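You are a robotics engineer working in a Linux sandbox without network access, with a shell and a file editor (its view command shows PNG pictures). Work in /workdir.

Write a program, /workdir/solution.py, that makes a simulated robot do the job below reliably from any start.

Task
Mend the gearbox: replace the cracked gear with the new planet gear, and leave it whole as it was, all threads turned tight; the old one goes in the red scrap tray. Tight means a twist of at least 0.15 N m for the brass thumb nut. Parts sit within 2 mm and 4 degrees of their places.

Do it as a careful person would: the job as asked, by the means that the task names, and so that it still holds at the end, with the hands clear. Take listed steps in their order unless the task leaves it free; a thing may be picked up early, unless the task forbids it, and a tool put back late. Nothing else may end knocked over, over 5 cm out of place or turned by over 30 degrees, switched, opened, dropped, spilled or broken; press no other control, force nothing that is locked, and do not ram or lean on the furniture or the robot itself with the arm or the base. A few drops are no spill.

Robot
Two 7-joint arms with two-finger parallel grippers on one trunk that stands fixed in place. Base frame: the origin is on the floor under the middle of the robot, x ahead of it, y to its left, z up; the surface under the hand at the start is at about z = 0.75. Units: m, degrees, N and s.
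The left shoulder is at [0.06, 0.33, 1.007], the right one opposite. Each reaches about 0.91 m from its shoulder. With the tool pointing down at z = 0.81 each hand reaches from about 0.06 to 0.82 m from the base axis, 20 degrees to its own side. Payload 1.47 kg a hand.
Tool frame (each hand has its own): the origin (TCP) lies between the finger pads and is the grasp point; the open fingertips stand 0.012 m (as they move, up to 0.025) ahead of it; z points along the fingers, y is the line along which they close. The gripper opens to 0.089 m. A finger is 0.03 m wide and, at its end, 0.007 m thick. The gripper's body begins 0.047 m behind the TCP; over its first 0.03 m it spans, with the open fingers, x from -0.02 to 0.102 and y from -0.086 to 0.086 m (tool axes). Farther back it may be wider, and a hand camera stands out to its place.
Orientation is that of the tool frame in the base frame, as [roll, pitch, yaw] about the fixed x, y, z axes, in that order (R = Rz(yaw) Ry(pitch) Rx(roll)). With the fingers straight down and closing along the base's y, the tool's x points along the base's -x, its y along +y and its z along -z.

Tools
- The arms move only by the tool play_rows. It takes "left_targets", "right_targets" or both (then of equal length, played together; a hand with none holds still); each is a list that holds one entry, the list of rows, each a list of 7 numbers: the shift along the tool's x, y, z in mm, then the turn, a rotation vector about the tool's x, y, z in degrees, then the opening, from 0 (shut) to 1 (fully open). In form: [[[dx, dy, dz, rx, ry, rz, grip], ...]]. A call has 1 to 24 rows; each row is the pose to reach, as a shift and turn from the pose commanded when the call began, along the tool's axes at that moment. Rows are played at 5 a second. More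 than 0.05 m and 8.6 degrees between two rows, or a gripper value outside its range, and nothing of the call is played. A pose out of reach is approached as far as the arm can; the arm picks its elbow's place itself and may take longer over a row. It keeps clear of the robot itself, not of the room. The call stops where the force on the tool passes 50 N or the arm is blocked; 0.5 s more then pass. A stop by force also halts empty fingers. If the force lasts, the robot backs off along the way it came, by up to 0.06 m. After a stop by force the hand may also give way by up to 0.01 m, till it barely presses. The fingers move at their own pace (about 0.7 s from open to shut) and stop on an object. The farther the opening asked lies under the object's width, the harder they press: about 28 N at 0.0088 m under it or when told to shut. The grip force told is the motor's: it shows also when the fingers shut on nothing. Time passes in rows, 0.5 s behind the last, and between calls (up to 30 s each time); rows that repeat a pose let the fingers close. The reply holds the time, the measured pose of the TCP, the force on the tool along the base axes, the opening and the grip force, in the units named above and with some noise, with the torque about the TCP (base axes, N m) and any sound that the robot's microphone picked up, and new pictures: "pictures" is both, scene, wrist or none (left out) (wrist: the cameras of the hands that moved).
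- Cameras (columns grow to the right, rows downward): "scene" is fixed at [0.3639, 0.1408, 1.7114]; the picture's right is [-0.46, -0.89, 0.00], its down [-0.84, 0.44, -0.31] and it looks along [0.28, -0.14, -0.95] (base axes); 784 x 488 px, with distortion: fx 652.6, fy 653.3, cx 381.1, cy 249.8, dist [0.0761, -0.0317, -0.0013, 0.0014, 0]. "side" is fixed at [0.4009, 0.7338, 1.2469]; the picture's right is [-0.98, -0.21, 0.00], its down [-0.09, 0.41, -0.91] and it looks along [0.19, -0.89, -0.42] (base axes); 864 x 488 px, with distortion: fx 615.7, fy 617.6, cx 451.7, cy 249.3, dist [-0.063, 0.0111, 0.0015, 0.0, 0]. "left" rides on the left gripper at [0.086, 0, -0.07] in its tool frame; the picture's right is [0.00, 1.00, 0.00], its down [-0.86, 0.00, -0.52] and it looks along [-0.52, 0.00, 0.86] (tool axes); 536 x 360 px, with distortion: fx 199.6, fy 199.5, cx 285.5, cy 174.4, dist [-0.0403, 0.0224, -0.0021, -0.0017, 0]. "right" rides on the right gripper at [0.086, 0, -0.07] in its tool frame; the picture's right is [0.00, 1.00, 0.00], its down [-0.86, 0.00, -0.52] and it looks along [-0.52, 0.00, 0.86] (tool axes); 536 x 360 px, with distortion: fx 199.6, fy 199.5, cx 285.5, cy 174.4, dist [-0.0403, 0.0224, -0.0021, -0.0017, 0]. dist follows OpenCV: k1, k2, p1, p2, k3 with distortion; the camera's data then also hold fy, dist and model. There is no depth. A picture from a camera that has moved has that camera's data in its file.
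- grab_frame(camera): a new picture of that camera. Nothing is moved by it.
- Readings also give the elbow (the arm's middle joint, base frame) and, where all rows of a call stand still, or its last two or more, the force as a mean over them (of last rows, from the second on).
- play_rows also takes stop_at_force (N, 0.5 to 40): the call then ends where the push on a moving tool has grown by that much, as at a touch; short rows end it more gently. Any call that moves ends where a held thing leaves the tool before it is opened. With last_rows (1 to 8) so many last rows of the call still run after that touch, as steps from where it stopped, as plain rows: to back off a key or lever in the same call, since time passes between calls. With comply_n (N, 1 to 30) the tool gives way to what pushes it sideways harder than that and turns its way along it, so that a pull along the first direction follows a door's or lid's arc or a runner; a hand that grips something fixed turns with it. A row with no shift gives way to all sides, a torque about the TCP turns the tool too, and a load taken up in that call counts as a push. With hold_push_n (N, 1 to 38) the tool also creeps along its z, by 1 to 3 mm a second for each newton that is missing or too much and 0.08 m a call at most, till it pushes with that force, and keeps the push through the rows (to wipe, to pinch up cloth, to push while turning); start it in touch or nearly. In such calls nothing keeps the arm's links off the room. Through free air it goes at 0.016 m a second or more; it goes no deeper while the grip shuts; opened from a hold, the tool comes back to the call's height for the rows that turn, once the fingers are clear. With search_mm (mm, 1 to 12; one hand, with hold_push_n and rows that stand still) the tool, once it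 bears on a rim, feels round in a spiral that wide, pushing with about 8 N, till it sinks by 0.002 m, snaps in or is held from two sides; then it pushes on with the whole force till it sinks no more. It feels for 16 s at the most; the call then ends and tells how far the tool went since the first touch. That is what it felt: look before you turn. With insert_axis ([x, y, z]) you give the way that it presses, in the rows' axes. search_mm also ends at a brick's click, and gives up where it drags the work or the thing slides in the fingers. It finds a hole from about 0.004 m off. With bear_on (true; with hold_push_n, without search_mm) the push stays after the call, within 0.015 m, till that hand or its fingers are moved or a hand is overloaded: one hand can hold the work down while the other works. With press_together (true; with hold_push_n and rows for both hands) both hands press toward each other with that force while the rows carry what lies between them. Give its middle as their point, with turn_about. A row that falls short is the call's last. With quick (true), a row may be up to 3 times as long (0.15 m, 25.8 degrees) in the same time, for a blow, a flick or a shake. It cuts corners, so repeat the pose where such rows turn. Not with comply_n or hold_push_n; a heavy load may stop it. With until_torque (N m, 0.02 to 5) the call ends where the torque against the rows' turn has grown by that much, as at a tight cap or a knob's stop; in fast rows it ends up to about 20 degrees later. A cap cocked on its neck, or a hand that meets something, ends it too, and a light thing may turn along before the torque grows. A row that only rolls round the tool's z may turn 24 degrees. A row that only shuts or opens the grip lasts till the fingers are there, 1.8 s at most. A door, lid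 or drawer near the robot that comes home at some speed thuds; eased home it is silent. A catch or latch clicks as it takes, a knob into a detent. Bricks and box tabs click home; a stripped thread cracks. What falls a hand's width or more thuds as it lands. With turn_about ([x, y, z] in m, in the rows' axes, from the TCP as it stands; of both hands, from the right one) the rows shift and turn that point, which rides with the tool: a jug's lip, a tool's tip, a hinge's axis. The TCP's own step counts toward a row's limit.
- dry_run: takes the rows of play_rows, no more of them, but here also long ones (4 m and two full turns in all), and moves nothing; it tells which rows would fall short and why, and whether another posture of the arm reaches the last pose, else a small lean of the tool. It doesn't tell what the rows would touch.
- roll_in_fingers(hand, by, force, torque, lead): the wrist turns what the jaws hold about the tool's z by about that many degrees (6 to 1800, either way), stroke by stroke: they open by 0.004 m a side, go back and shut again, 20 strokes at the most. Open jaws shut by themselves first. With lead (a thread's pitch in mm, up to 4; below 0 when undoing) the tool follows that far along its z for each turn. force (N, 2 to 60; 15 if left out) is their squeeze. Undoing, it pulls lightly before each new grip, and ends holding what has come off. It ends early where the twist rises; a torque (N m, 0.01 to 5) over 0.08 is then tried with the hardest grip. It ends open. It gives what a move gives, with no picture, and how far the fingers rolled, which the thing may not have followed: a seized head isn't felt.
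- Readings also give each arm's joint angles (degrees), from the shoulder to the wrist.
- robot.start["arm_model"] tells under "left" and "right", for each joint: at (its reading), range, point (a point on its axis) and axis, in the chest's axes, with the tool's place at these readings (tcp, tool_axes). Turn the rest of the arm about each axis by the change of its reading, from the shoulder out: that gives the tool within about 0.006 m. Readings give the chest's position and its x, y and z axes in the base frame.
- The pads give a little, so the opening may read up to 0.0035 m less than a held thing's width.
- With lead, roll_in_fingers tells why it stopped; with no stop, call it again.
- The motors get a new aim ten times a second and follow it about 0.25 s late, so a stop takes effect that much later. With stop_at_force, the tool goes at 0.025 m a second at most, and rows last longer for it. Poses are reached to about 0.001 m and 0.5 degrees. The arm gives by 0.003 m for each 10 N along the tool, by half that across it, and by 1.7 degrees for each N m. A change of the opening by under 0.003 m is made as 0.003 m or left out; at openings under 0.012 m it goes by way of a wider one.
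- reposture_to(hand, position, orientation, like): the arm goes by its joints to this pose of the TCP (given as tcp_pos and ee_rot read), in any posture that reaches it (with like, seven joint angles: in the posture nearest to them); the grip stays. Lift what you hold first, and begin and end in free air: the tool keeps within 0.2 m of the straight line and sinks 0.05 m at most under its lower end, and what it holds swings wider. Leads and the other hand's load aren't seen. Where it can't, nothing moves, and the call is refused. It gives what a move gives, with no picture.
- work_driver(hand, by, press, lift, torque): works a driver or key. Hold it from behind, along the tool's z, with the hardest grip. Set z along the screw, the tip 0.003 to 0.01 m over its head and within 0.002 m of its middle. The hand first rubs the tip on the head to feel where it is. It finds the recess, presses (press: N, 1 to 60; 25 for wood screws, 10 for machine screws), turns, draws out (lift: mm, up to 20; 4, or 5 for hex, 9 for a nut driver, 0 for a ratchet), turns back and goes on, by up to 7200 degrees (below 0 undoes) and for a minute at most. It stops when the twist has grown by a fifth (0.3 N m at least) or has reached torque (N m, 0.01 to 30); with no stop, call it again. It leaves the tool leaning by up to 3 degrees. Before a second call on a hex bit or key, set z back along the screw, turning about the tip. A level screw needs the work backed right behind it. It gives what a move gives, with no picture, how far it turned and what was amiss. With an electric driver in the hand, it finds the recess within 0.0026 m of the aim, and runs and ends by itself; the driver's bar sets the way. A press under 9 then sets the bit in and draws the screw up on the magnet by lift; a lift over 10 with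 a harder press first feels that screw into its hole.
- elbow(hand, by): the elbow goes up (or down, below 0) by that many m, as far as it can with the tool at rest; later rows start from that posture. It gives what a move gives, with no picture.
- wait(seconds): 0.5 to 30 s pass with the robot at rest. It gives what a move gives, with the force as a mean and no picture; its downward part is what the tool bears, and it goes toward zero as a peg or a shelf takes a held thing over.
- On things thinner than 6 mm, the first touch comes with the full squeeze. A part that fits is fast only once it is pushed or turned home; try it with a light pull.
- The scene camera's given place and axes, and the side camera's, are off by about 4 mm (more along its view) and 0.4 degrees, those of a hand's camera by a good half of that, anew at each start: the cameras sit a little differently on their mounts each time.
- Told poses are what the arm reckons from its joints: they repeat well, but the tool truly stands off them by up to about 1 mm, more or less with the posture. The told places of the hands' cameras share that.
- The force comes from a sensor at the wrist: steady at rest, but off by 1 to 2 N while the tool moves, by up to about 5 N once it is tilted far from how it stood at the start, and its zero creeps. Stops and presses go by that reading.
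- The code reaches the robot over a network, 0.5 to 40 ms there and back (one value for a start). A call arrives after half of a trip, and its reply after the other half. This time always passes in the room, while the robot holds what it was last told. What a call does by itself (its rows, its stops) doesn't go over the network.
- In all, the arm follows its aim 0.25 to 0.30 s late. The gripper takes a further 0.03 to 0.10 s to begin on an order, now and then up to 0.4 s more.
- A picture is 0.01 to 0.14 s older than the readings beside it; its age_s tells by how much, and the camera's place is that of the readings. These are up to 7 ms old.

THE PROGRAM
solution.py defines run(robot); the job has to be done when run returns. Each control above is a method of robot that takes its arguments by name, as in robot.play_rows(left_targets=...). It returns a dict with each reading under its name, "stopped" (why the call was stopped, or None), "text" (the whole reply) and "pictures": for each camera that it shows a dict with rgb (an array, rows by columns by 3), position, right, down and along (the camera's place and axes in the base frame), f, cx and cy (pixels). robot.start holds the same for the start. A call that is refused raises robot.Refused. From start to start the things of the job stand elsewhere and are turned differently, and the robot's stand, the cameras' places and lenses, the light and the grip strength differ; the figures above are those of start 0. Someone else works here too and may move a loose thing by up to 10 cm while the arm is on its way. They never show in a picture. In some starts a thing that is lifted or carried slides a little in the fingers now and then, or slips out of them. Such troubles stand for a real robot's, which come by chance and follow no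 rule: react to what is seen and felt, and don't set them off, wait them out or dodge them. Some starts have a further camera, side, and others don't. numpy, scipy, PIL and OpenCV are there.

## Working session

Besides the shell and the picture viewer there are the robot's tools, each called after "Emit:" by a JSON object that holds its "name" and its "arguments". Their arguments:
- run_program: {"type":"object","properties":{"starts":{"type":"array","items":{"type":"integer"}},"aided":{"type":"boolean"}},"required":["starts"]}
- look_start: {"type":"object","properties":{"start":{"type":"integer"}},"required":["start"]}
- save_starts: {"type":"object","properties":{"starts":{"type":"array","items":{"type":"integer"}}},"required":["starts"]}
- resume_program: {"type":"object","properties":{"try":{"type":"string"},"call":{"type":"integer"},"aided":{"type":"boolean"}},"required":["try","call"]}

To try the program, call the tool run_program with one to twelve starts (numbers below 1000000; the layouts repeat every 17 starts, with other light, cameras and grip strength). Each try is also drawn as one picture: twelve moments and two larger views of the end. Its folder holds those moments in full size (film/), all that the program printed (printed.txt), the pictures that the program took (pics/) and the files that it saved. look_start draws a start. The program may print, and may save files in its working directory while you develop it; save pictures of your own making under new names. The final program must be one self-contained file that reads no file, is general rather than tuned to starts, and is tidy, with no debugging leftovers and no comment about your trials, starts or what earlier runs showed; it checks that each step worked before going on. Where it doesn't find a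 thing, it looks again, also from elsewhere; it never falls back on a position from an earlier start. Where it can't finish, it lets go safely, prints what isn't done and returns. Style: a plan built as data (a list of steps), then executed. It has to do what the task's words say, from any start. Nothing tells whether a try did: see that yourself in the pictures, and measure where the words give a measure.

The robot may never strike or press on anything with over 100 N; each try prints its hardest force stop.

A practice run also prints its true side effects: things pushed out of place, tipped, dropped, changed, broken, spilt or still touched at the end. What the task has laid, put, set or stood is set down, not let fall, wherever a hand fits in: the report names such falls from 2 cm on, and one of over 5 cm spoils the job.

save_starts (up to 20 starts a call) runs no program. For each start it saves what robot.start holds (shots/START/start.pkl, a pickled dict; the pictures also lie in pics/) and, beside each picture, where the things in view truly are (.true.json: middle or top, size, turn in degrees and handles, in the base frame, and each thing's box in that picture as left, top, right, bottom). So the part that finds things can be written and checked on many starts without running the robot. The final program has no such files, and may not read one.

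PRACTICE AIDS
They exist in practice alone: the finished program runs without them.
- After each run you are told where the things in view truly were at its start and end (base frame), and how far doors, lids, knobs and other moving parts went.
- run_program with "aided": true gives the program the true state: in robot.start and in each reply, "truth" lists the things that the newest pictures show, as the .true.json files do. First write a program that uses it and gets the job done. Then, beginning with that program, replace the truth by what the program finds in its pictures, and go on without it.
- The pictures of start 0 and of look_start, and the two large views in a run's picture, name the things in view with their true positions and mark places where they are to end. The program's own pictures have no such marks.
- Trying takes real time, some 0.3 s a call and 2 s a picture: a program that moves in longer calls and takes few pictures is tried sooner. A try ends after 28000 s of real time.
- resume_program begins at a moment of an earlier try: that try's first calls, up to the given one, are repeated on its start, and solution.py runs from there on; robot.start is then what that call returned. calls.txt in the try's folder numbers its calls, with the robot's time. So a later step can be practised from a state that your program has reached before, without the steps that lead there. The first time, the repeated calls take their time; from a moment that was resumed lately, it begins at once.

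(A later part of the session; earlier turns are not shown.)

```bash
cd /workdir && wc -l src/* && cat src/00_head.py src/10_view.py src/20_find.py
```

```text
   29 src/00_head.py
  125 src/10_view.py
   62 src/20_find.py
  170 src/30_parts.py
  229 src/40_arm.py
  226 src/50_bench.py
  321 src/60_steps.py
   53 src/70_plan.py
   78 src/90_dev.py
 1293 total
"""Mend the planetary gearbox: swap its cracked gear for the new one and close it up again.

The job is the list that `make_plan` builds; `run` works through it. Lengths are in metres, angles in degrees.
"""
from collections import namedtuple

import cv2
import numpy as np
from scipy.optimize import least_squares
from scipy.spatial.transform import Rotation

# The parts. Heights in the gearbox are counted from the surface that it stands on.
BENCH_Z = 0.752
PLATE_RADIUS, PLATE_TOP = 0.060, 0.049
RING_RADIUS, RING_TOP, EAR_CIRCLE, EAR_RADIUS = 0.056, 0.069, 0.065, 0.009
STUD_CIRCLE, STUD_RADIUS, STUD_TOP, PIN_TOP = 0.030, 0.0025, 0.083, 0.070
GEAR_RADIUS, GEAR_TEETH, TEETH_HEIGHT, GEAR_HEIGHT = 0.020, 18, 0.009, 0.020
HUB_RADIUS, BORE_RADIUS = 0.00885, 0.0042
COVER_HEIGHT, COVER_TOP, COVER_INNER, COVER_HOLE, BOSS_WIDTH = 0.008, 0.078, 0.048, 0.0028, 0.0168
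NUT_RADIUS, NUT_HEIGHT, NUT_HOLE, NUT_TOP, THREAD_PITCH = 0.0114, 0.015, 0.0022, 0.093, 0.0008
TRAY_SIZE, TRAY_HEIGHT, TRAY_FLOOR = (0.100, 0.075), 0.022, 0.003

# Paints: hue, its spread, and the least saturation.
BLUE, GREEN, RED, ORANGE, BRASS = (232, 25, 0.22), (145, 35, 0.25), (3, 8, 0.45), (19, 8, 0.40), (43, 9, 0.52)

TWIST = 0.2     # N m to which the nuts are tightened

UP = np.array([0.0, 0.0, 1.0])

# ---------------------------------------------------------------- pictures

def unit(degrees):
    """The level unit vector at that heading."""
    a = np.radians(degrees)
    return np.array([np.cos(a), np.sin(a), 0.0])


def heading(v):
    return float(np.degrees(np.arctan2(v[1], v[0])))


def wrap(angle, period=360.0):
    return (angle + period / 2) % period - period / 2


def apart(a, b):
    """Distance between two points as seen from above."""
    return float(np.hypot(a[0] - b[0], a[1] - b[1]))


def at(point, z):
    return np.array([point[0], point[1], z], float)


def at_height(points, z):
    return points * [1, 1, 0] + UP * z


def without_cast(rgb):
    """The picture with its grey things made neutral."""
    high, low = rgb.max(-1), rgb.min(-1)
    grey = rgb[(high - low < 0.25 * high) & (high > 40) & (high < 240)]
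    if len(grey) < 1000:
        return rgb
    cast = np.median(grey / grey.mean(-1, keepdims=True), 0)
    return (rgb / cast).clip(0, 255).astype(np.float32)


def painted(rgb, paint):
    """How well each pixel fits the paint, from 0 to 1."""
    hue, spread, least = paint
    h, s, v = cv2.split(cv2.cvtColor(rgb / 255, cv2.COLOR_RGB2HSV))
    return (2 * (1.25 - abs(wrap(h - hue)) / spread)).clip(0, 1) * (10 * (s - least)).clip(0, 1) * (v > 0.07)


def brightness(rgb):
    return np.log(rgb.mean(-1) + 8)


class View:
    """A picture with its camera; `mount` corrects the camera's told place and axes."""

    def __init__(self, picture, mount=None):
        self.picture = picture
        self.rgb = without_cast(np.asarray(picture["rgb"], np.float32))
        self.focal = np.array([picture["f"], picture.get("fy", picture["f"])], float)
        self.middle = np.array([picture["cx"], picture["cy"]], float)
        self.dist = np.array(picture.get("dist", np.zeros(5)), float)
        self.told_place = np.array(picture["position"], float)
        self.told_axes = np.array([picture[k] for k in ("right", "down", "along")], float).T
        self.remount(np.zeros(6) if mount is None else mount)

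    def remount(self, mount):
        self.place = self.told_place + self.told_axes @ mount[:3]
        self.axes = self.told_axes @ Rotation.from_rotvec(mount[3:]).as_matrix()

    def project(self, points):
        q = (np.asarray(points, float) - self.place) @ self.axes
        depth = np.maximum(q[..., 2], 1e-4)
        x, y = np.clip(q[..., 0] / depth, -2, 2), np.clip(q[..., 1] / depth, -2, 2)
        k1, k2, p1, p2, k3 = self.dist
        r2 = x * x + y * y
        radial = 1 + r2 * (k1 + r2 * (k2 + r2 * k3))
        u = x * radial + 2 * p1 * x * y + p2 * (r2 + 2 * x * x)
        v = y * radial + p1 * (r2 + 2 * y * y) + 2 * p2 * x * y
        return np.stack([u, v], -1) * self.focal + self.middle

    def sample(self, points):
        """Colours at a 2-D array of points in space, and which of them are in the picture."""
        uv = self.project(points).astype(np.float32)
        rows, cols = self.rgb.shape[:2]
        seen = (uv[..., 0] > 1) & (uv[..., 0] < cols - 2) & (uv[..., 1] > 1) & (uv[..., 1] < rows - 2)
        colours = cv2.remap(self.rgb, uv[..., 0], uv[..., 1], cv2.INTER_CUBIC, borderMode=cv2.BORDER_REPLICATE)
        return np.clip(colours, 0, 255), seen

    def plan(self, centre, half, step):
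        """The level plane through `centre`, redrawn as from straight above."""
        return Plan(self, np.asarray(centre, float), half, step)

    def around(self, centre, radii, count=72):
        """Colours on level circles about `centre`: one row for each heading."""
        spokes = np.array([unit(a) for a in np.arange(count) * 360 / count])
        return self.sample(centre + spokes[:, None] * np.asarray(radii)[None, :, None])


class Plan:
    """A top view: columns run along x, rows along y."""

    def __init__(self, view, centre, half, step):
        ticks = np.arange(-round(half / step), round(half / step) + 1) * step
        self.step = step
        self.points = centre + np.stack([*np.meshgrid(ticks, ticks), np.zeros((len(ticks),) * 2)], -1)
        self.rgb, self.seen = view.sample(self.points)

    def kernel(self, reach):
        """Coordinates of a square filter that reaches so far from its middle."""
        ticks = np.arange(-np.ceil(reach / self.step), np.ceil(reach / self.step) + 1) * self.step
        return np.meshgrid(ticks, ticks)

    def mean(self, image, mask):
        return cv2.filter2D(image.astype(np.float32), -1, (mask / mask.sum()).astype(np.float32))

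    def band(self, image, inner, outer):
        """Mean of `image` over a ring about each point."""
        r = np.hypot(*self.kernel(outer))
        return self.mean(image, (r >= inner) & (r <= outer))

    def peaks(self, score, least, spacing, most=8):
        score, found = np.where(self.seen, score, -np.inf), []
        while len(found) < most and score.max() > least:
            index = np.unravel_index(np.argmax(score), score.shape)
            found.append(self.points[index].copy())
            score[np.linalg.norm(self.points - found[-1], axis=-1) < spacing] = -np.inf
        return found

# ---------------------------------------------------------------- measuring in a picture

def find_hole(view, guess, radius, reach, face, rim=2.0):
    """The middle of a dark round hole in a level face, within `reach` of `guess`; None if there is none.

    `face` tells how well colours fit that face, which reaches `rim` times as far out as the hole.
    """
    plan = view.plan(guess, reach + (rim + 0.5) * radius, radius / 10)
    light = brightness(plan.rgb)
    x, y = plan.kernel(rim * radius)
    r, bearing = np.hypot(x, y), np.arctan2(y, x)
    border = (r > 1.25 * radius) & (r < rim * radius)
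    sides = [plan.mean(light, border & (np.cos(bearing - a) > 0.7)) for a in np.arange(6) * np.pi / 3]
    darker = np.sort(sides, 0)[:3].mean(0) - plan.band(light, 0, 0.8 * radius)
    darker *= (plan.mean(face(plan.rgb), border) > 0.5) & (np.linalg.norm(plan.points - guess, axis=-1) < reach)
    for middle in plan.peaks(darker, 0.2, 1.0, most=1):
        return fit_edge(view, middle, radius)
    return None


def fit_edge(view, centre, radius):
    """The middle of the circle of about that radius along which the brightness rises outward."""
    radii, count = radius * np.linspace(0.4, 1.6, 25), 48
    spokes = np.array([unit(a)[:2] for a in np.arange(count) * 360 / count])
    for _ in range(3):
        rise = np.diff(view.around(centre, radii, count)[0].mean(-1), axis=1).clip(0) ** 2 + 1e-9
        edge = rise @ (radii[1:] + radii[:-1]) / 2 / rise.sum(1)
        weight = np.sqrt(rise.sum(1) / np.median(rise.sum(1))).clip(0, 1)
        fit = least_squares(lambda q: weight * (spokes @ q[:2] + q[2] - edge / radius), [0, 0, 1],
                            loss="soft_l1", f_scale=0.05)
        centre = centre + [*fit.x[:2] * radius, 0]
    return centre


def ripple(values, order, weight=1.0):
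    """Heading and strength of the pattern that repeats `order` times in values taken round a circle."""
    weight = weight * np.ones(len(values))
    turns = np.exp(2j * np.pi * order * np.arange(len(values)) / len(values))
    wave = np.average((values - np.average(values, weights=weight)) * turns, weights=weight)
    return float(np.degrees(np.angle(wave)) / order), float(abs(wave))


def studs_of(centre, turn):
    return [centre + STUD_CIRCLE * unit(turn + 120 * k) for k in range(3)]


def calibrate(sightings, top, turn, height_doubt):
    """Fit a hand camera's mount and the gearbox's place to the nuts' holes, seen from several sides.

    `sightings` holds (view, number of the nut, pixel). Returns the mount, the point amid the nuts' tops,
    the first nut's heading and the worst miss in pixels.
    """
    def misses(q):
        studs, pixels = studs_of(q[6:9], q[9]), []
        for view, k, seen in sightings:
            view.remount(q[:6])
            pixels.append((view.project(studs[k]) - seen) / 0.3)
        return np.concatenate([*pixels, q[:3] / 0.003, q[3:6] / np.radians(0.25), [(q[8] - top[2]) / height_doubt]])

    fit = least_squares(misses, [*np.zeros(6), *top, turn], x_scale=[0.001] * 9 + [1.0])
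    return fit.x[:6], fit.x[6:9], float(fit.x[9]), 0.3 * abs(fit.fun[:-7]).max()
```

```bash
cd /workdir && cat src/30_parts.py src/40_arm.py
```

```text
# ---------------------------------------------------------------- the parts

def disc(centre, radius, inner=0.0):
    """Points that cover a level disc or ring."""
    rings = np.linspace(radius, inner, int((radius - inner) / 0.008) + 2)
    return np.array([centre + r * unit(a) for r in rings for a in np.arange(0, 360, 360 / (int(r * 1200) + 1))])


class Part:
    """A loose part: `place` is the middle of its underside, `turn` the heading of a tooth, spoke or long side.

    `hints` gives places where a wide picture may show it; `measure` gives place and turn from a close one.
    """
    radius = height = width = opening = 0.0
    ledge = 0.0         # height of what lies under the fingertips beside the grip
    clearance = 0.002   # how far the fingertips stay above that

    def __init__(self, name):
        self.name, self.place, self.turn, self.fitted = name, None, 0.0, False

    def outline(self):
        return disc(self.place + UP * self.height, self.radius)

    def grips(self):
        """Each way to take the part: the hand's yaw, the point under the fingertips, and how much worse it is."""
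        return [(yaw, self.place, 0) for yaw in range(0, 360, 10)]

    def measure_held(self, view, place, turn, yaw):
        """Place and turn of the part in a hand that stands at `yaw`, given where it is thought to be."""
        return self.measure(view, place, 0.007)

    def hints(self, view, centre, half):
        plan = view.plan(centre + UP * 0.7 * self.height, half, 0.002)
        colour = self.colour(plan.rgb) * plan.seen
        score = plan.band(colour, 0.3 * self.radius, 0.8 * self.radius) - plan.band(
            colour, self.radius + 0.008, self.radius + 0.014)
        return [at(point, centre[2]) for point in plan.peaks(score, 0.3, 1.8 * self.radius)]


class Nut(Part):
    radius, height, width, opening = NUT_RADIUS, NUT_HEIGHT, 2 * NUT_RADIUS, 0.40
    clearance = 0.0035

    @staticmethod
    def colour(rgb):
        """Brass, or the glare of its polished face."""
        return np.maximum(painted(rgb, BRASS), ((rgb[..., :2].min(-1) - 200) / 25).clip(0, 1))

    def measure(self, view, guess, reach):
        hole = find_hole(view, guess + UP * self.height, NUT_HOLE, reach, self.colour, rim=3.0)
        return None if hole is None else (hole - UP * self.height, 0.0)


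class Gear(Part):
    radius, height, width, opening, ledge = GEAR_RADIUS, GEAR_HEIGHT, 2 * HUB_RADIUS, 0.33, TEETH_HEIGHT
    PITCH = 360 / GEAR_TEETH
    SET_BACK = 0.003    # the hub is held off the fingers' middle, so that they clear the ring gear

    def __init__(self, name, cracked=False):
        super().__init__(name)
        self.cracked = cracked
        self.mesh = 0.0     # angle from the hand's yaw to a tooth that the gearbox wants

    def colour(self, rgb):
        if not self.cracked:
            return painted(rgb, ORANGE)
        low, high = rgb.min(-1), rgb.max(-1)
        return (low > 0.65 * high) * (low / np.percentile(low, 40).clip(15) - 1).clip(0, 1) ** 0.5

    def face(self, rgb):
        return 1.0 * (rgb.min(-1) > 0.6 * rgb.max(-1)) if self.cracked else painted(rgb, (16, 14, 0.3))

    def teeth(self, view, place, toward=None):
        """Heading of a tooth, and how clear the teeth are; with `toward`, from the few teeth on that side."""
        colours = view.around(place + UP * TEETH_HEIGHT, np.linspace(0.0175, 0.019, 4), 8 * GEAR_TEETH)[0].mean(1)
        tooth = colours.min(-1) if self.cracked else (colours[:, 0] - colours[:, 1]).clip(0)
        off = abs(wrap(np.arange(len(tooth)) * 360 / len(tooth) - (toward or 0)))
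        weight = np.ones(len(tooth)) if toward is None else (1 - off / 30).clip(0)
        turn, strength = ripple(tooth, GEAR_TEETH, weight)
        return turn, strength / (np.average(tooth, weights=weight) + 3)

    def measure(self, view, guess, reach):
        bore = find_hole(view, guess + UP * self.height, BORE_RADIUS, reach, self.face, rim=1.9)
        if bore is None:
            return None
        place = bore - UP * self.height
        return place, self.teeth(view, place)[0]

    def measure_held(self, view, place, turn, yaw):
        found = self.measure(view, place, 0.007)
        return found and (found[0], self.teeth(view, found[0], toward=yaw + 180)[0])

    def grips(self):
        yaws = self.turn - self.mesh + self.PITCH * np.arange(GEAR_TEETH)
        return [(yaw, self.place - (self.SET_BACK + more) * unit(yaw), 600 * more) for yaw in yaws for more in (0, 0.005)]

    def outline(self):
        return np.vstack([disc(self.place + UP * self.ledge, self.radius), disc(self.place + UP * self.height, HUB_RADIUS)])


class Cover(Part):
    radius, height, width, opening = RING_RADIUS, COVER_HEIGHT, BOSS_WIDTH, 0.30
    GRIP_CIRCLE = 0.026

    @staticmethod
    def colour(rgb):
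        return painted(rgb, BLUE)

    def hints(self, view, centre, half, step=0.002):
        plan = view.plan(centre + UP * self.height, half + 0.075, step)
        blue = self.colour(plan.rgb) * plan.seen
        score = plan.band(blue, COVER_INNER, self.radius) - plan.band(blue, 0.064, 0.072) - 0.4 * plan.band(blue, 0.016, 0.04)
        score *= np.linalg.norm(plan.points - at(centre, plan.points[0, 0, 2]), axis=-1) < 1.42 * half
        return [at(point, centre[2]) for point in plan.peaks(score, 0.3, 0.1)]

    def measure(self, view, guess, reach):
        for place in self.hints(view, guess, reach, 0.001)[:1]:
            top = place + UP * self.height
            spokes = self.colour(view.around(top, np.linspace(0.016, 0.042, 8))[0]).mean(1)
            turn = self.turn + wrap(ripple(spokes, 3)[0] - self.turn, 120)
            return self.by_holes(view, place, turn) or (place, turn)
        return None

    def measure_held(self, view, place, turn, yaw):
        return self.by_holes(view, place, turn)

    def by_holes(self, view, place, turn):
        """Place and turn from the holes for the studs, or None if fewer than two of them show."""
        wanted = np.array(studs_of(place + UP * self.height, turn))
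        holes = [find_hole(view, point, COVER_HOLE, 0.005, self.colour, rim=2.6) for point in wanted]
        pairs = [(k, hole) for k, hole in enumerate(holes) if hole is not None]
        if len(pairs) < 2:
            return None
        fit = least_squares(lambda q: np.concatenate([(studs_of(at(q, 0), q[2])[k] - hole)[:2] * 1000 for k, hole in pairs]),
                            [*place[:2], turn], x_scale=[0.001, 0.001, 1])
        return (at(fit.x, place[2]), float(fit.x[2])) if abs(fit.fun).max() < 0.8 else None

    def grips(self):
        return [(yaw, self.place + self.GRIP_CIRCLE * unit(yaw), 0) for yaw in self.turn + np.array([0, 120, 240])]


class Tray(Part):
    radius, height = np.hypot(*TRAY_SIZE) / 2, TRAY_HEIGHT

    def patches(self, view, centre, half):
        """The red patches of a picture: middle, heading of the long side, and the lengths of the sides."""
        plan = view.plan(centre + UP * self.height, half, 0.002)
        red = ((painted(plan.rgb, RED) > 0.5) & plan.seen).astype(np.uint8)
        outlines = cv2.findContours(cv2.morphologyEx(red, cv2.MORPH_OPEN, np.ones((3, 3))), cv2.RETR_EXTERNAL,
                                    cv2.CHAIN_APPROX_SIMPLE)[0]
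        for outline in sorted(outlines, key=cv2.contourArea, reverse=True):
            if cv2.contourArea(outline) * plan.step ** 2 > 0.2 * np.prod(TRAY_SIZE):
                middle, sides, angle = cv2.minAreaRect(outline)
                middle = at(plan.points[0, 0, :2] + np.array(middle) * plan.step, centre[2])
                yield middle, angle + 90 * (sides[1] > sides[0]), (np.sort(sides)[::-1] + 1) * plan.step

    def hints(self, view, centre, half):
        return [middle for middle, _, _ in self.patches(view, centre, half)]

    def measure(self, view, guess, reach):
        for middle, turn, sides in self.patches(view, guess, reach + 0.09):
            if abs(sides - TRAY_SIZE).max() < 0.012:
                return middle, turn
        return None

    def outline(self):
        long, short = TRAY_SIZE[0] / 2 * unit(self.turn), TRAY_SIZE[1] / 2 * unit(self.turn + 90)
        rim = [side * a + f * b for a, b in ((long, short), (short, long)) for side in (-1, 1) for f in np.linspace(-1, 1, 15)]
        return self.place + UP * self.height + np.array(rim)

# ---------------------------------------------------------------- one arm

class Halt(Exception):
    """The job cannot go on."""


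    """A step went wrong in a way that another attempt may mend."""


def pointing_down(yaw, lean=0.0):
    """Tool axes with the fingers down and the camera behind them, looking along `yaw`; `lean` tips them ahead."""
    return Rotation.from_euler("xyz", [180, lean, 180 + yaw], degrees=True)


def hand_gaps(points, tip, yaw, lean, opening):
    """How far each point is from the hand, which is taken as a few boxes that reach upward without end."""
    x, y, z = pointing_down(yaw, lean).inv().apply(points - tip).T
    jaw = opening * Arm.STROKE / 2
    boxes = [(-0.015, 0.015, jaw + 0.008, 0.0), (-0.015, 0.015, jaw + 0.018, 0.017), (-0.018, 0.018, jaw + 0.035, 0.04),
             (-0.02, 0.02, jaw + 0.05, 0.058), (-0.065, 0.07, 0.045, 0.1), (0.068, 0.105, 0.018, 0.072)]
    return np.min([np.linalg.norm([np.maximum(back - x, x - front).clip(0), (abs(y) - side).clip(0), (z + low).clip(0)], axis=0)
                   for back, front, side, low in boxes], axis=0)


class Arm:
    """Moves are given for the point between the fingertips, with the hand's yaw and lean."""
    STROKE, TIP = 0.0888, 0.025
    LINKS, WRIST_OFFSET, WRIST_HEIGHT = 0.649, 0.076, 0.272

    def __init__(self, robot, name, readings):
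        self.robot, self.name, self.readings = robot, name, readings
        self.side = 1 if name == "left" else -1
        self.shoulder = np.array([0.06, 0.33 * self.side, 1.007])
        self.mount = np.zeros(6)
        self.opening, self.parked = 1.0, False
        self.held, self.offset, self.lag = None, np.zeros(3), 0.0
        self.aim = (self.read("tcp_pos"), self.axes)    # the commanded pose, from which rows are counted

    # what it reads

    def read(self, what):
        return np.array(self.readings[f"{self.name}_{what}"], float)

    @property
    def axes(self):
        return Rotation.from_euler("xyz", self.read("ee_rot"), degrees=True)

    @property
    def tip(self):
        return self.read("tcp_pos") + self.axes.apply([0, 0, self.TIP])

    @property
    def lean(self):
        return float(self.read("ee_rot")[1])

    @property
    def yaw(self):
        """The hand's yaw, counted on through the wrist's whole range."""
        rough = self.yaw_at(self.tip, self.read("joint angles")[6] + 180)
        return float(rough + wrap(self.read("ee_rot")[2] - 180 - rough))

    @property
    def width(self):
        return float(self.read("gripper_width"))

    @property
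    def lowest(self):
        """Height of the fingers' lowest edge; they draw back a little as they open or shut."""
        drawn_back = np.interp(self.width, [0, 0.013, 0.023, 0.036, 0.053, 0.089], [0.7, 0, 0, 0.6, 2.8, 12.8]) / 1000
        return self.tip[2] + drawn_back - 0.015 * abs(np.sin(np.radians(self.lean)))

    # where it can go

    def yaw_at(self, point, swing):
        """The yaw at which the wrist is rolled `swing` degrees into its range of a little under one turn."""
        return heading(point - self.shoulder) + self.side * swing

    def swing(self, point, yaw):
        return (self.side * (yaw - heading(point - self.shoulder))) % 360

    def reaches(self, point, yaw, lean=0.0):
        along = pointing_down(yaw, lean).apply([0, 0, 1])
        wrist = point - self.WRIST_HEIGHT * along - self.shoulder
        stretch = np.hypot(wrist @ along, np.linalg.norm(np.cross(wrist, along)) - self.WRIST_OFFSET)
        return 0.2 < stretch < self.LINKS - 0.004 and 12 <= self.swing(point, yaw) <= 348

    def within_reach(self, point, yaw, lean=0.0):
        """The point itself, or the nearest one toward the shoulder that the arm reaches."""
        inward = -unit(heading(point - self.shoulder))
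        return next((point + d * inward for d in np.arange(0, 0.5, 0.003) if self.reaches(point + d * inward, yaw, lean)), point)

    # moving

    def play(self, rows, **options):
        """Play rows, and return the reply. Raises Again if the part in the hand is lost on the way."""
        reply = self.robot.play_rows(**{f"{self.name}_targets": [[[*map(float, row), self.opening] for row in rows]]}, **options)
        self.readings.update(reply)
        self.parked = False
        place, axes = self.aim
        self.aim = (place + axes.apply(np.array(rows[-1][:3]) / 1000), axes * Rotation.from_rotvec(rows[-1][3:], degrees=True))
        if reply["stopped"] or "hold_push_n" in options or np.linalg.norm(self.read("tcp_pos") - self.aim[0]) > 0.005:
            self.follow(1.0)
        elif np.linalg.norm(self.read("force")) < 1.5:
            self.follow(0.15)
        if self.held and self.width < self.held.width - 0.006:
            part, self.held = self.held, None
            raise Slipped(part)
        return reply

    def follow(self, share):
        """Draw the reckoning of the commanded pose toward the measured one."""
        place, axes = self.aim
        self.aim = (place + share * (self.read("tcp_pos") - place), axes * (axes.inv() * self.axes) ** share)

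    def move(self, point, yaw=None, lean=None, step=0.03, **options):
        """Go straight to a pose. Returns why the move was stopped, or None."""
        yaw = self.yaw if yaw is None else self.yaw_at(point, self.swing(point, yaw))
        lean = self.lean if lean is None else lean
        while True:
            tcp, back = self.aim[0], self.aim[1].inv()
            first, last = np.array([*self.tip, self.yaw, self.lean]), np.array([*point, yaw, lean])
            count = int(max(np.linalg.norm((last - first)[:3]) / step, np.linalg.norm((last - first)[3:]) / 7.5)) + 1
            rows = []
            for pose in np.linspace(first, last, count + 1)[1:23]:
                axes = pointing_down(*pose[3:])
                shift = back.apply(pose[:3] - axes.apply([0, 0, self.TIP]) - tcp)
                rows.append([*1000 * shift, *(back * axes).as_rotvec(degrees=True)])
            stopped = self.play(rows, **options)["stopped"]
            if stopped or count == len(rows):
                return stopped

    def spin(self, by, rise=0.0, step=24.0, **options):
        """Roll about the fingers' axis, anticlockwise as seen from above."""
        count = int(np.ceil(abs(by) / step))
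        return self.play([[0, 0, -1000 * rise * f, 0, 0, -by * f] for f in np.arange(1, count + 1) / count], **options)["stopped"]

    def travel(self, point, yaw, lean=0.0):
        """Go through free air to a pose above the work: up first and down last, with long rolls made near the robot."""
        if self.tip[2] < point[2] - 0.003:
            self.rise(point[2])
        roll = self.yaw_at(point, self.swing(point, yaw)) - self.yaw
        spare = np.sign(roll) * (abs(roll) - 45) if abs(roll) > 60 and max(abs(lean), abs(self.lean)) < 2 else 0
        late = spare if point[0] < self.tip[0] else 0
        if spare and not late:
            self.spin(spare)
        stopped = self.move(point, yaw - late, lean)
        if late and not stopped:
            stopped = self.spin(late) or self.move(point, yaw, lean)
        if stopped or np.linalg.norm(self.tip - point) > 0.01:
            raise Again(f"the {self.name} hand did not get where it was sent")

    def rise(self, height, **options):
        """Go straight up out of the work, then in toward the shoulder if the arm is too short for more."""
        tip, yaw, lean = self.tip, self.yaw, self.lean
        top = self.within_reach(at(tip, height), yaw, lean)
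        if apart(top, tip) > 0 and height > tip[2] + 0.03:
            self.move(tip + UP * 0.025, **options)
        return self.move(top, **options)

    def lower(self, point, yaw, lean=0.0):
        """Come down to a pose, ready to stop at anything in the way."""
        for stage in ([point + UP * 0.02] if apart(point, self.tip) > 0.004 and self.tip[2] > point[2] + 0.03 else []) + [point]:
            if self.move(stage, yaw, lean, step=0.01, stop_at_force=6):
                raise Again(f"something was in the way of the {self.name} hand")

    def touch(self, point, yaw, lean=0.0, force=2.5):
        """Feel down toward a pose; tells whether something was met."""
        return bool(self.move(point, yaw, lean, step=0.001, stop_at_force=force))

    def grip(self, opening):
        self.opening = opening
        self.play([np.zeros(6)])

    def look(self):
        reply = self.play([np.zeros(6)] * 2, pictures="wrist")
        return View(reply["pictures"][self.name], self.mount)

    def tuck_elbow(self):
        """Swing the elbow in toward the trunk, away from whatever stands beside the robot."""
        self.readings.update(self.robot.reposture_to(
            hand=self.name, position=self.read("tcp_pos").tolist(), orientation=self.read("ee_rot").tolist(),
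            like=[-15.0, -20.0, 30.0, 115.0, 10.0, 80.0, -160.0]))
        self.follow(1.0)

    def park(self):
        """Stand by, high up in front of the shoulder."""
        if not self.parked:
            spot = self.shoulder + [0.32, -0.04 * self.side, 0.11]
            if self.tip[2] < BENCH_Z + 0.2:
                self.rise(BENCH_Z + 0.22)
            if self.swing(self.tip, self.yaw) > 90:
                self.spin(self.yaw_at(self.tip, 45) - self.yaw)
            self.move(spot, self.yaw_at(spot, 35), 0)
            self.parked = True

    # the part in the hand

    def seize(self, part):
        """Shut the fingers on a part, and check by their width that it is between them."""
        self.grip(0.0)
        if not -0.004 < self.width - part.width < 0.002:
            self.grip(part.opening)
            raise Again(f"the fingers did not get hold of {part.name}")
        self.held = part
        self.note_grasp(part.place, part.turn)

    def note_grasp(self, place, turn):
        self.offset, self.lag = self.axes.inv().apply(place - self.tip), turn - self.yaw

    def grasp(self):
        """Place and turn of the part in the hand."""
        return self.tip + self.axes.apply(self.offset), self.yaw + self.lag

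    def tip_for(self, place, yaw, lean=0.0):
        """Where the fingertips are when the part in the hand is at `place`."""
        return place - pointing_down(yaw, lean).apply(self.offset)

    def release(self):
        part, self.held = self.held, None
        part.place, part.turn = self.grasp()
        self.grip(part.opening)


class Slipped(Again):
    def __init__(self, part):
        super().__init__(f"{part.name} slipped out of the fingers")
        self.part = part
```

```bash
cd /workdir && cat src/50_bench.py
```

```text
# ---------------------------------------------------------------- the bench and what stands on it

Grip = namedtuple("Grip", "cost arm tip yaw lean")
LEANS = (0, 5, 10, 15)


class Workshop:
    """Both arms and all that is known about the gearbox, the loose parts and the room around them."""
    MAP_HALF, MAP_STEP = 0.32, 0.002

    def __init__(self, robot):
        self.robot = robot
        readings = dict(robot.start)
        self.arms = [Arm(robot, name, readings) for name in ("left", "right")]
        self.main = self.arms[0]
        self.centre = None          # on the bench, under the middle of the gearbox
        self.turn = self.ears = 0.0
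        self.gap = None             # number of the pin whose gear is cracked
        self.nuts = [Nut(f"the {which} nut") for which in ("first", "second", "third")]
        self.cover, self.tray = Cover("the cover"), Tray("the scrap tray")
        self.new_gear, self.old_gear = Gear("the new gear"), Gear("the cracked gear", cracked=True)
        self.parts = [*self.nuts, self.cover, self.tray, self.new_gear, self.old_gear]
        self.grid = self.bare = self.clutter = None
        self.kept = {}              # bench places set aside for parts

    def stud(self, number, height):
        return studs_of(self.centre + UP * height, self.turn)[number]

    @property
    def ceiling(self):
        """Height at which the fingertips, and what they hold, pass over everything."""
        return self.centre[2] + NUT_TOP + 0.02

    def use(self, arm):
        for other in self.arms:
            if other is not arm:
                other.park()
        return arm

    def fixed_view(self):
        return View(self.robot.grab_frame(camera="scene")["pictures"]["scene"])

    # room for the hand

    def obstacles(self, but=()):
        """Points on top of the gearbox and of the loose parts."""
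        points = [disc(self.centre + UP * PLATE_TOP, PLATE_RADIUS, RING_RADIUS), disc(self.centre + UP * RING_TOP, RING_RADIUS)]
        points += [disc(self.centre + UP * RING_TOP + side * EAR_CIRCLE * unit(self.ears), EAR_RADIUS) for side in (-1, 1)]
        points += [disc(self.stud(k, STUD_TOP), STUD_RADIUS) for k in range(3)]
        return np.vstack(points + [p.outline() for p in self.parts if p.place is not None and p not in but])

    def hidden(self, eye, points):
        """Which points the gearbox hides from a camera at `eye`."""
        behind = False
        for height in np.linspace(PLATE_TOP - 0.008, COVER_TOP, 4):
            share = (eye[2] - self.centre[2] - height) / (eye[2] - points[..., 2:])
            behind |= np.linalg.norm((eye + share * (points - eye) - self.centre)[..., :2], axis=-1) < PLATE_RADIUS + 0.004
        return behind

    def pose_cost(self, arm, tip, yaw, lean, opening, obstacles):
        """How awkward a pose down among the parts is; infinite if the hand cannot take it."""
        if not (arm.reaches(tip, yaw, lean) and arm.reaches(tip + UP * 0.025, yaw, lean)):
            return np.inf
        gap = hand_gaps(obstacles, tip, yaw, lean, opening).min()
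        if gap < 0.001:
            return np.inf
        near = self.clutter[np.linalg.norm((self.clutter - tip)[:, :2], axis=1) < 0.14]
        crowded = (hand_gaps(near, tip, yaw, lean, opening) < 0.01).sum() if len(near) else 0
        blind = self.hidden(at(tip - 0.086 * unit(yaw), self.ceiling + 0.095), tip - 0.02 * unit(yaw))
        return 2000 * max(0.012 - gap, 0) + 0.5 * crowded + lean + 3 * blind + abs(arm.swing(tip, yaw) - 35) / 30

    def best_grip(self, arm, part, lean):
        """The cheapest way for this arm to get down to a part with this lean, or None."""
        obstacles = self.obstacles(but=[part])
        grips = [Grip(self.pose_cost(arm, tip + UP * part.ledge, yaw, lean, part.opening, obstacles) + extra, arm, tip, yaw, lean)
                 for yaw, tip, extra in part.grips()]
        return min((grip for grip in grips if grip.cost < np.inf), key=lambda grip: grip.cost, default=None)

    def any_grip(self, part):
        """A level grip of the main hand if there is one, else the cheapest of all, or None."""
        others = (self.best_grip(arm, part, lean) for arm in self.arms for lean in LEANS)
        return self.best_grip(self.main, part, 0) or min(filter(None, others), key=lambda grip: grip.cost, default=None)

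    def free_spot(self, part, arms, near):
        """A bare place close to `near` where each of the arms can put the part down and take it up."""
        room = cv2.distanceTransform(self.bare.astype(np.uint8), cv2.DIST_L2, 5) * self.MAP_STEP
        spots = self.grid[::5, ::5][room[::5, ::5] > part.radius + 0.006]
        others = [(p.place, p.radius) for p in self.parts if p is not part and p.place is not None and not p.fitted]
        others += [(place, p.radius) for p, place in self.kept.items() if p is not part]
        for margin in (0.03, 0.015):
            for spot in sorted(spots, key=lambda s: apart(s, near)):
                if all(apart(spot, place) > radius + part.radius + margin
                       for place, radius in others + [(self.centre, PLATE_RADIUS + 0.015)]):
                    if all(self.easy(arm, part, spot) for arm in arms):
                        return spot
        raise Halt(f"there is no room to put {part.name} down")

    def easy(self, arm, part, spot):
        """Whether the arm has room to spare for taking the part up from that spot."""
        yaw = arm.yaw_at(spot, 30)
        tip = spot + UP * part.ledge + getattr(part, "GRIP_CIRCLE", 0) * unit(yaw)
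        return (arm.reaches(at(tip + 0.02 * unit(yaw), self.ceiling), yaw)
                and self.pose_cost(arm, tip, yaw, 0, part.opening, self.obstacles(but=[part])) < 2)

    # looking

    def overviews(self, arm):
        """Pictures of the bench from high up, from one side of the gearbox after another."""
        for ahead, across in [(-0.1, 0.11), (-0.1, -0.11), (0.03, 0.0), (0.03, 0.16), (0.0, -0.2), (-0.22, 0.0)]:
            under = self.centre + [ahead, across * arm.side, 0.22]
            yaw = arm.yaw_at(under, 30)
            self.use(arm).opening = 1.0
            arm.travel(arm.within_reach(under + 0.086 * unit(yaw), yaw), yaw)
            yield arm.look()

    def map_bench(self, views):
        """Find the bare bench: the wide patches without edges that reach the robot's side of the gearbox."""
        seen = self.bare = False
        for view in views:
            plan = view.plan(self.centre, self.MAP_HALF, self.MAP_STEP)
            ray = (plan.points - view.place) @ view.axes
            clear = plan.seen & (ray[..., 1] < 0.17 * ray[..., 2]) & ~self.hidden(view.place, plan.points)
            light = np.log(cv2.GaussianBlur(plan.rgb, (0, 0), 1.0) + 15)
            smooth = clear & (cv2.morphologyEx(light, cv2.MORPH_GRADIENT, np.ones((3, 3))).max(-1) < 0.11)
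            _, labels, stats, _ = cv2.connectedComponentsWithStats(smooth.astype(np.uint8), connectivity=4)
            wide = (stats[:, cv2.CC_STAT_AREA] > 0.008 / self.MAP_STEP ** 2) & (stats[:, cv2.CC_STAT_LEFT] < 0.6 * len(labels))
            self.grid, self.bare, seen = plan.points, self.bare | (smooth & wide[labels]), seen | clear
        specks = cv2.morphologyEx((seen & ~self.bare).astype(np.uint8), cv2.MORPH_OPEN, np.ones((9, 9)))
        self.clutter = at_height(self.grid[::4, ::4][specks[::4, ::4] > 0], self.centre[2] + 0.1)

    def hints(self, part, view):
        """Places on the bench where a picture may show the part, other than those of its like."""
        taken = [p.place for p in self.parts if type(p) is type(part) and p is not part and p.place is not None]
        return [hint for hint in part.hints(view, self.centre, 0.35)
                if np.linalg.norm((self.grid[self.bare] - hint)[:, :2], axis=1).min() < 0.06
                and not self.hidden(view.place, hint + UP * part.height) and all(apart(hint, p) > 0.015 for p in taken)]

    def hover(self, grip):
        """Hold the hand's camera over a grip, and take a picture."""
        arm = self.use(grip.arm)
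        arm.travel(arm.within_reach(at(grip.tip + 0.02 * unit(grip.yaw), self.ceiling), grip.yaw, grip.lean), grip.yaw, grip.lean)
        return arm.look()

    def look_closely(self, part, guess):
        """Measure a part near a guess, with the hand that would take it. Returns the picture and whether it was there."""
        known, part.place = part.place, at(guess, self.centre[2])
        nearest = min(self.arms, key=lambda arm: apart(arm.shoulder, guess))
        grip = self.any_grip(part) or Grip(0, nearest, part.place, nearest.yaw_at(guess, 30), 0)
        grip.arm.opening = max(part.opening, 0.4)
        view = self.hover(grip)
        found = part.measure(view, part.place, 0.018)
        part.place, part.turn = found or (known, part.turn)
        return view, found is not None

    def locate(self, part):
        """Find a loose part afresh: where it was last, else wherever a wider picture hints at it."""
        last, tried = part.place, []
        first, found = self.look_closely(part, last)
        if found:
            return

        def pictures():
            yield first
            yield from self.overviews(self.main)
            self.use(None)
            yield self.fixed_view()

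        for view in pictures():
            for hint in sorted(self.hints(part, view), key=lambda h: apart(h, last)):
                if all(apart(hint, other) > 0.015 for other in tried):
                    tried.append(hint)
                    if self.look_closely(part, hint)[1]:
                        return
        raise Halt(f"{part.name} is nowhere to be seen")

    # handling parts on the bench

    def take(self, part, grip):
        """Take a part off the bench: feel for what lies beside the grip, and shut the fingers just above that."""
        _, arm, tip, yaw, lean = grip
        ledge = tip + UP * (part.ledge + 0.015 * np.sin(np.radians(lean)))
        self.use(arm).opening = part.opening
        arm.travel(arm.within_reach(at(ledge, self.ceiling), yaw, lean), yaw, lean)
        arm.lower(ledge + UP * 0.005, yaw, lean)
        if arm.touch(ledge - UP * 0.006, yaw, lean):
            part.place = at(part.place, arm.lowest - part.ledge)
            ledge = at(ledge, arm.tip[2])
        arm.move(ledge + UP * part.clearance, yaw, lean)
        arm.seize(part)
        arm.rise(self.ceiling)

    def set_down(self, arm, place):
        """Stand the part in the hand at a place, with the yaw that leaves the hand the most room."""
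        part, lean = arm.held, round(arm.lean / 5) * 5
        obstacles = self.obstacles(but=[part])
        cost, yaw = min((self.pose_cost(arm, arm.tip_for(place, yaw, lean), yaw, lean, part.opening, obstacles), yaw)
                        for yaw in range(0, 360, 5))
        if cost == np.inf:
            raise Again(f"the {arm.name} hand has no room to put {part.name} down")
        tip = arm.tip_for(place, yaw, lean)
        arm.travel(arm.within_reach(at(tip, self.ceiling), yaw, lean), yaw, lean)
        arm.lower(tip + UP * 0.005, yaw, lean)
        if not arm.touch(tip - UP * 0.008, yaw, lean):
            raise Again(f"{part.name} met nothing to stand on")
        arm.release()
        arm.rise(self.ceiling)

    def put_aside(self, arm, arms=None):
        """Put the part in the hand on a free place that all of `arms` reach."""
        part = arm.held
        self.kept.pop(part, None)
        self.set_down(arm, self.free_spot(part, arms or [self.main], self.centre + [-0.03, 0, 0]))

    def fetch(self, part):
        """Get a loose part into the main hand, held level; what lies too far off is first brought nearer."""
        for _ in range(3):
            self.locate(part)
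            grip = self.any_grip(part)
            if grip is None:
                raise Halt(f"no hand can get at {part.name}")
            self.take(part, grip)
            if grip.arm is self.main and grip.lean == 0:
                return
            self.put_aside(grip.arm, [self.main, grip.arm])
        raise Again(f"{part.name} stays out of reach")
```

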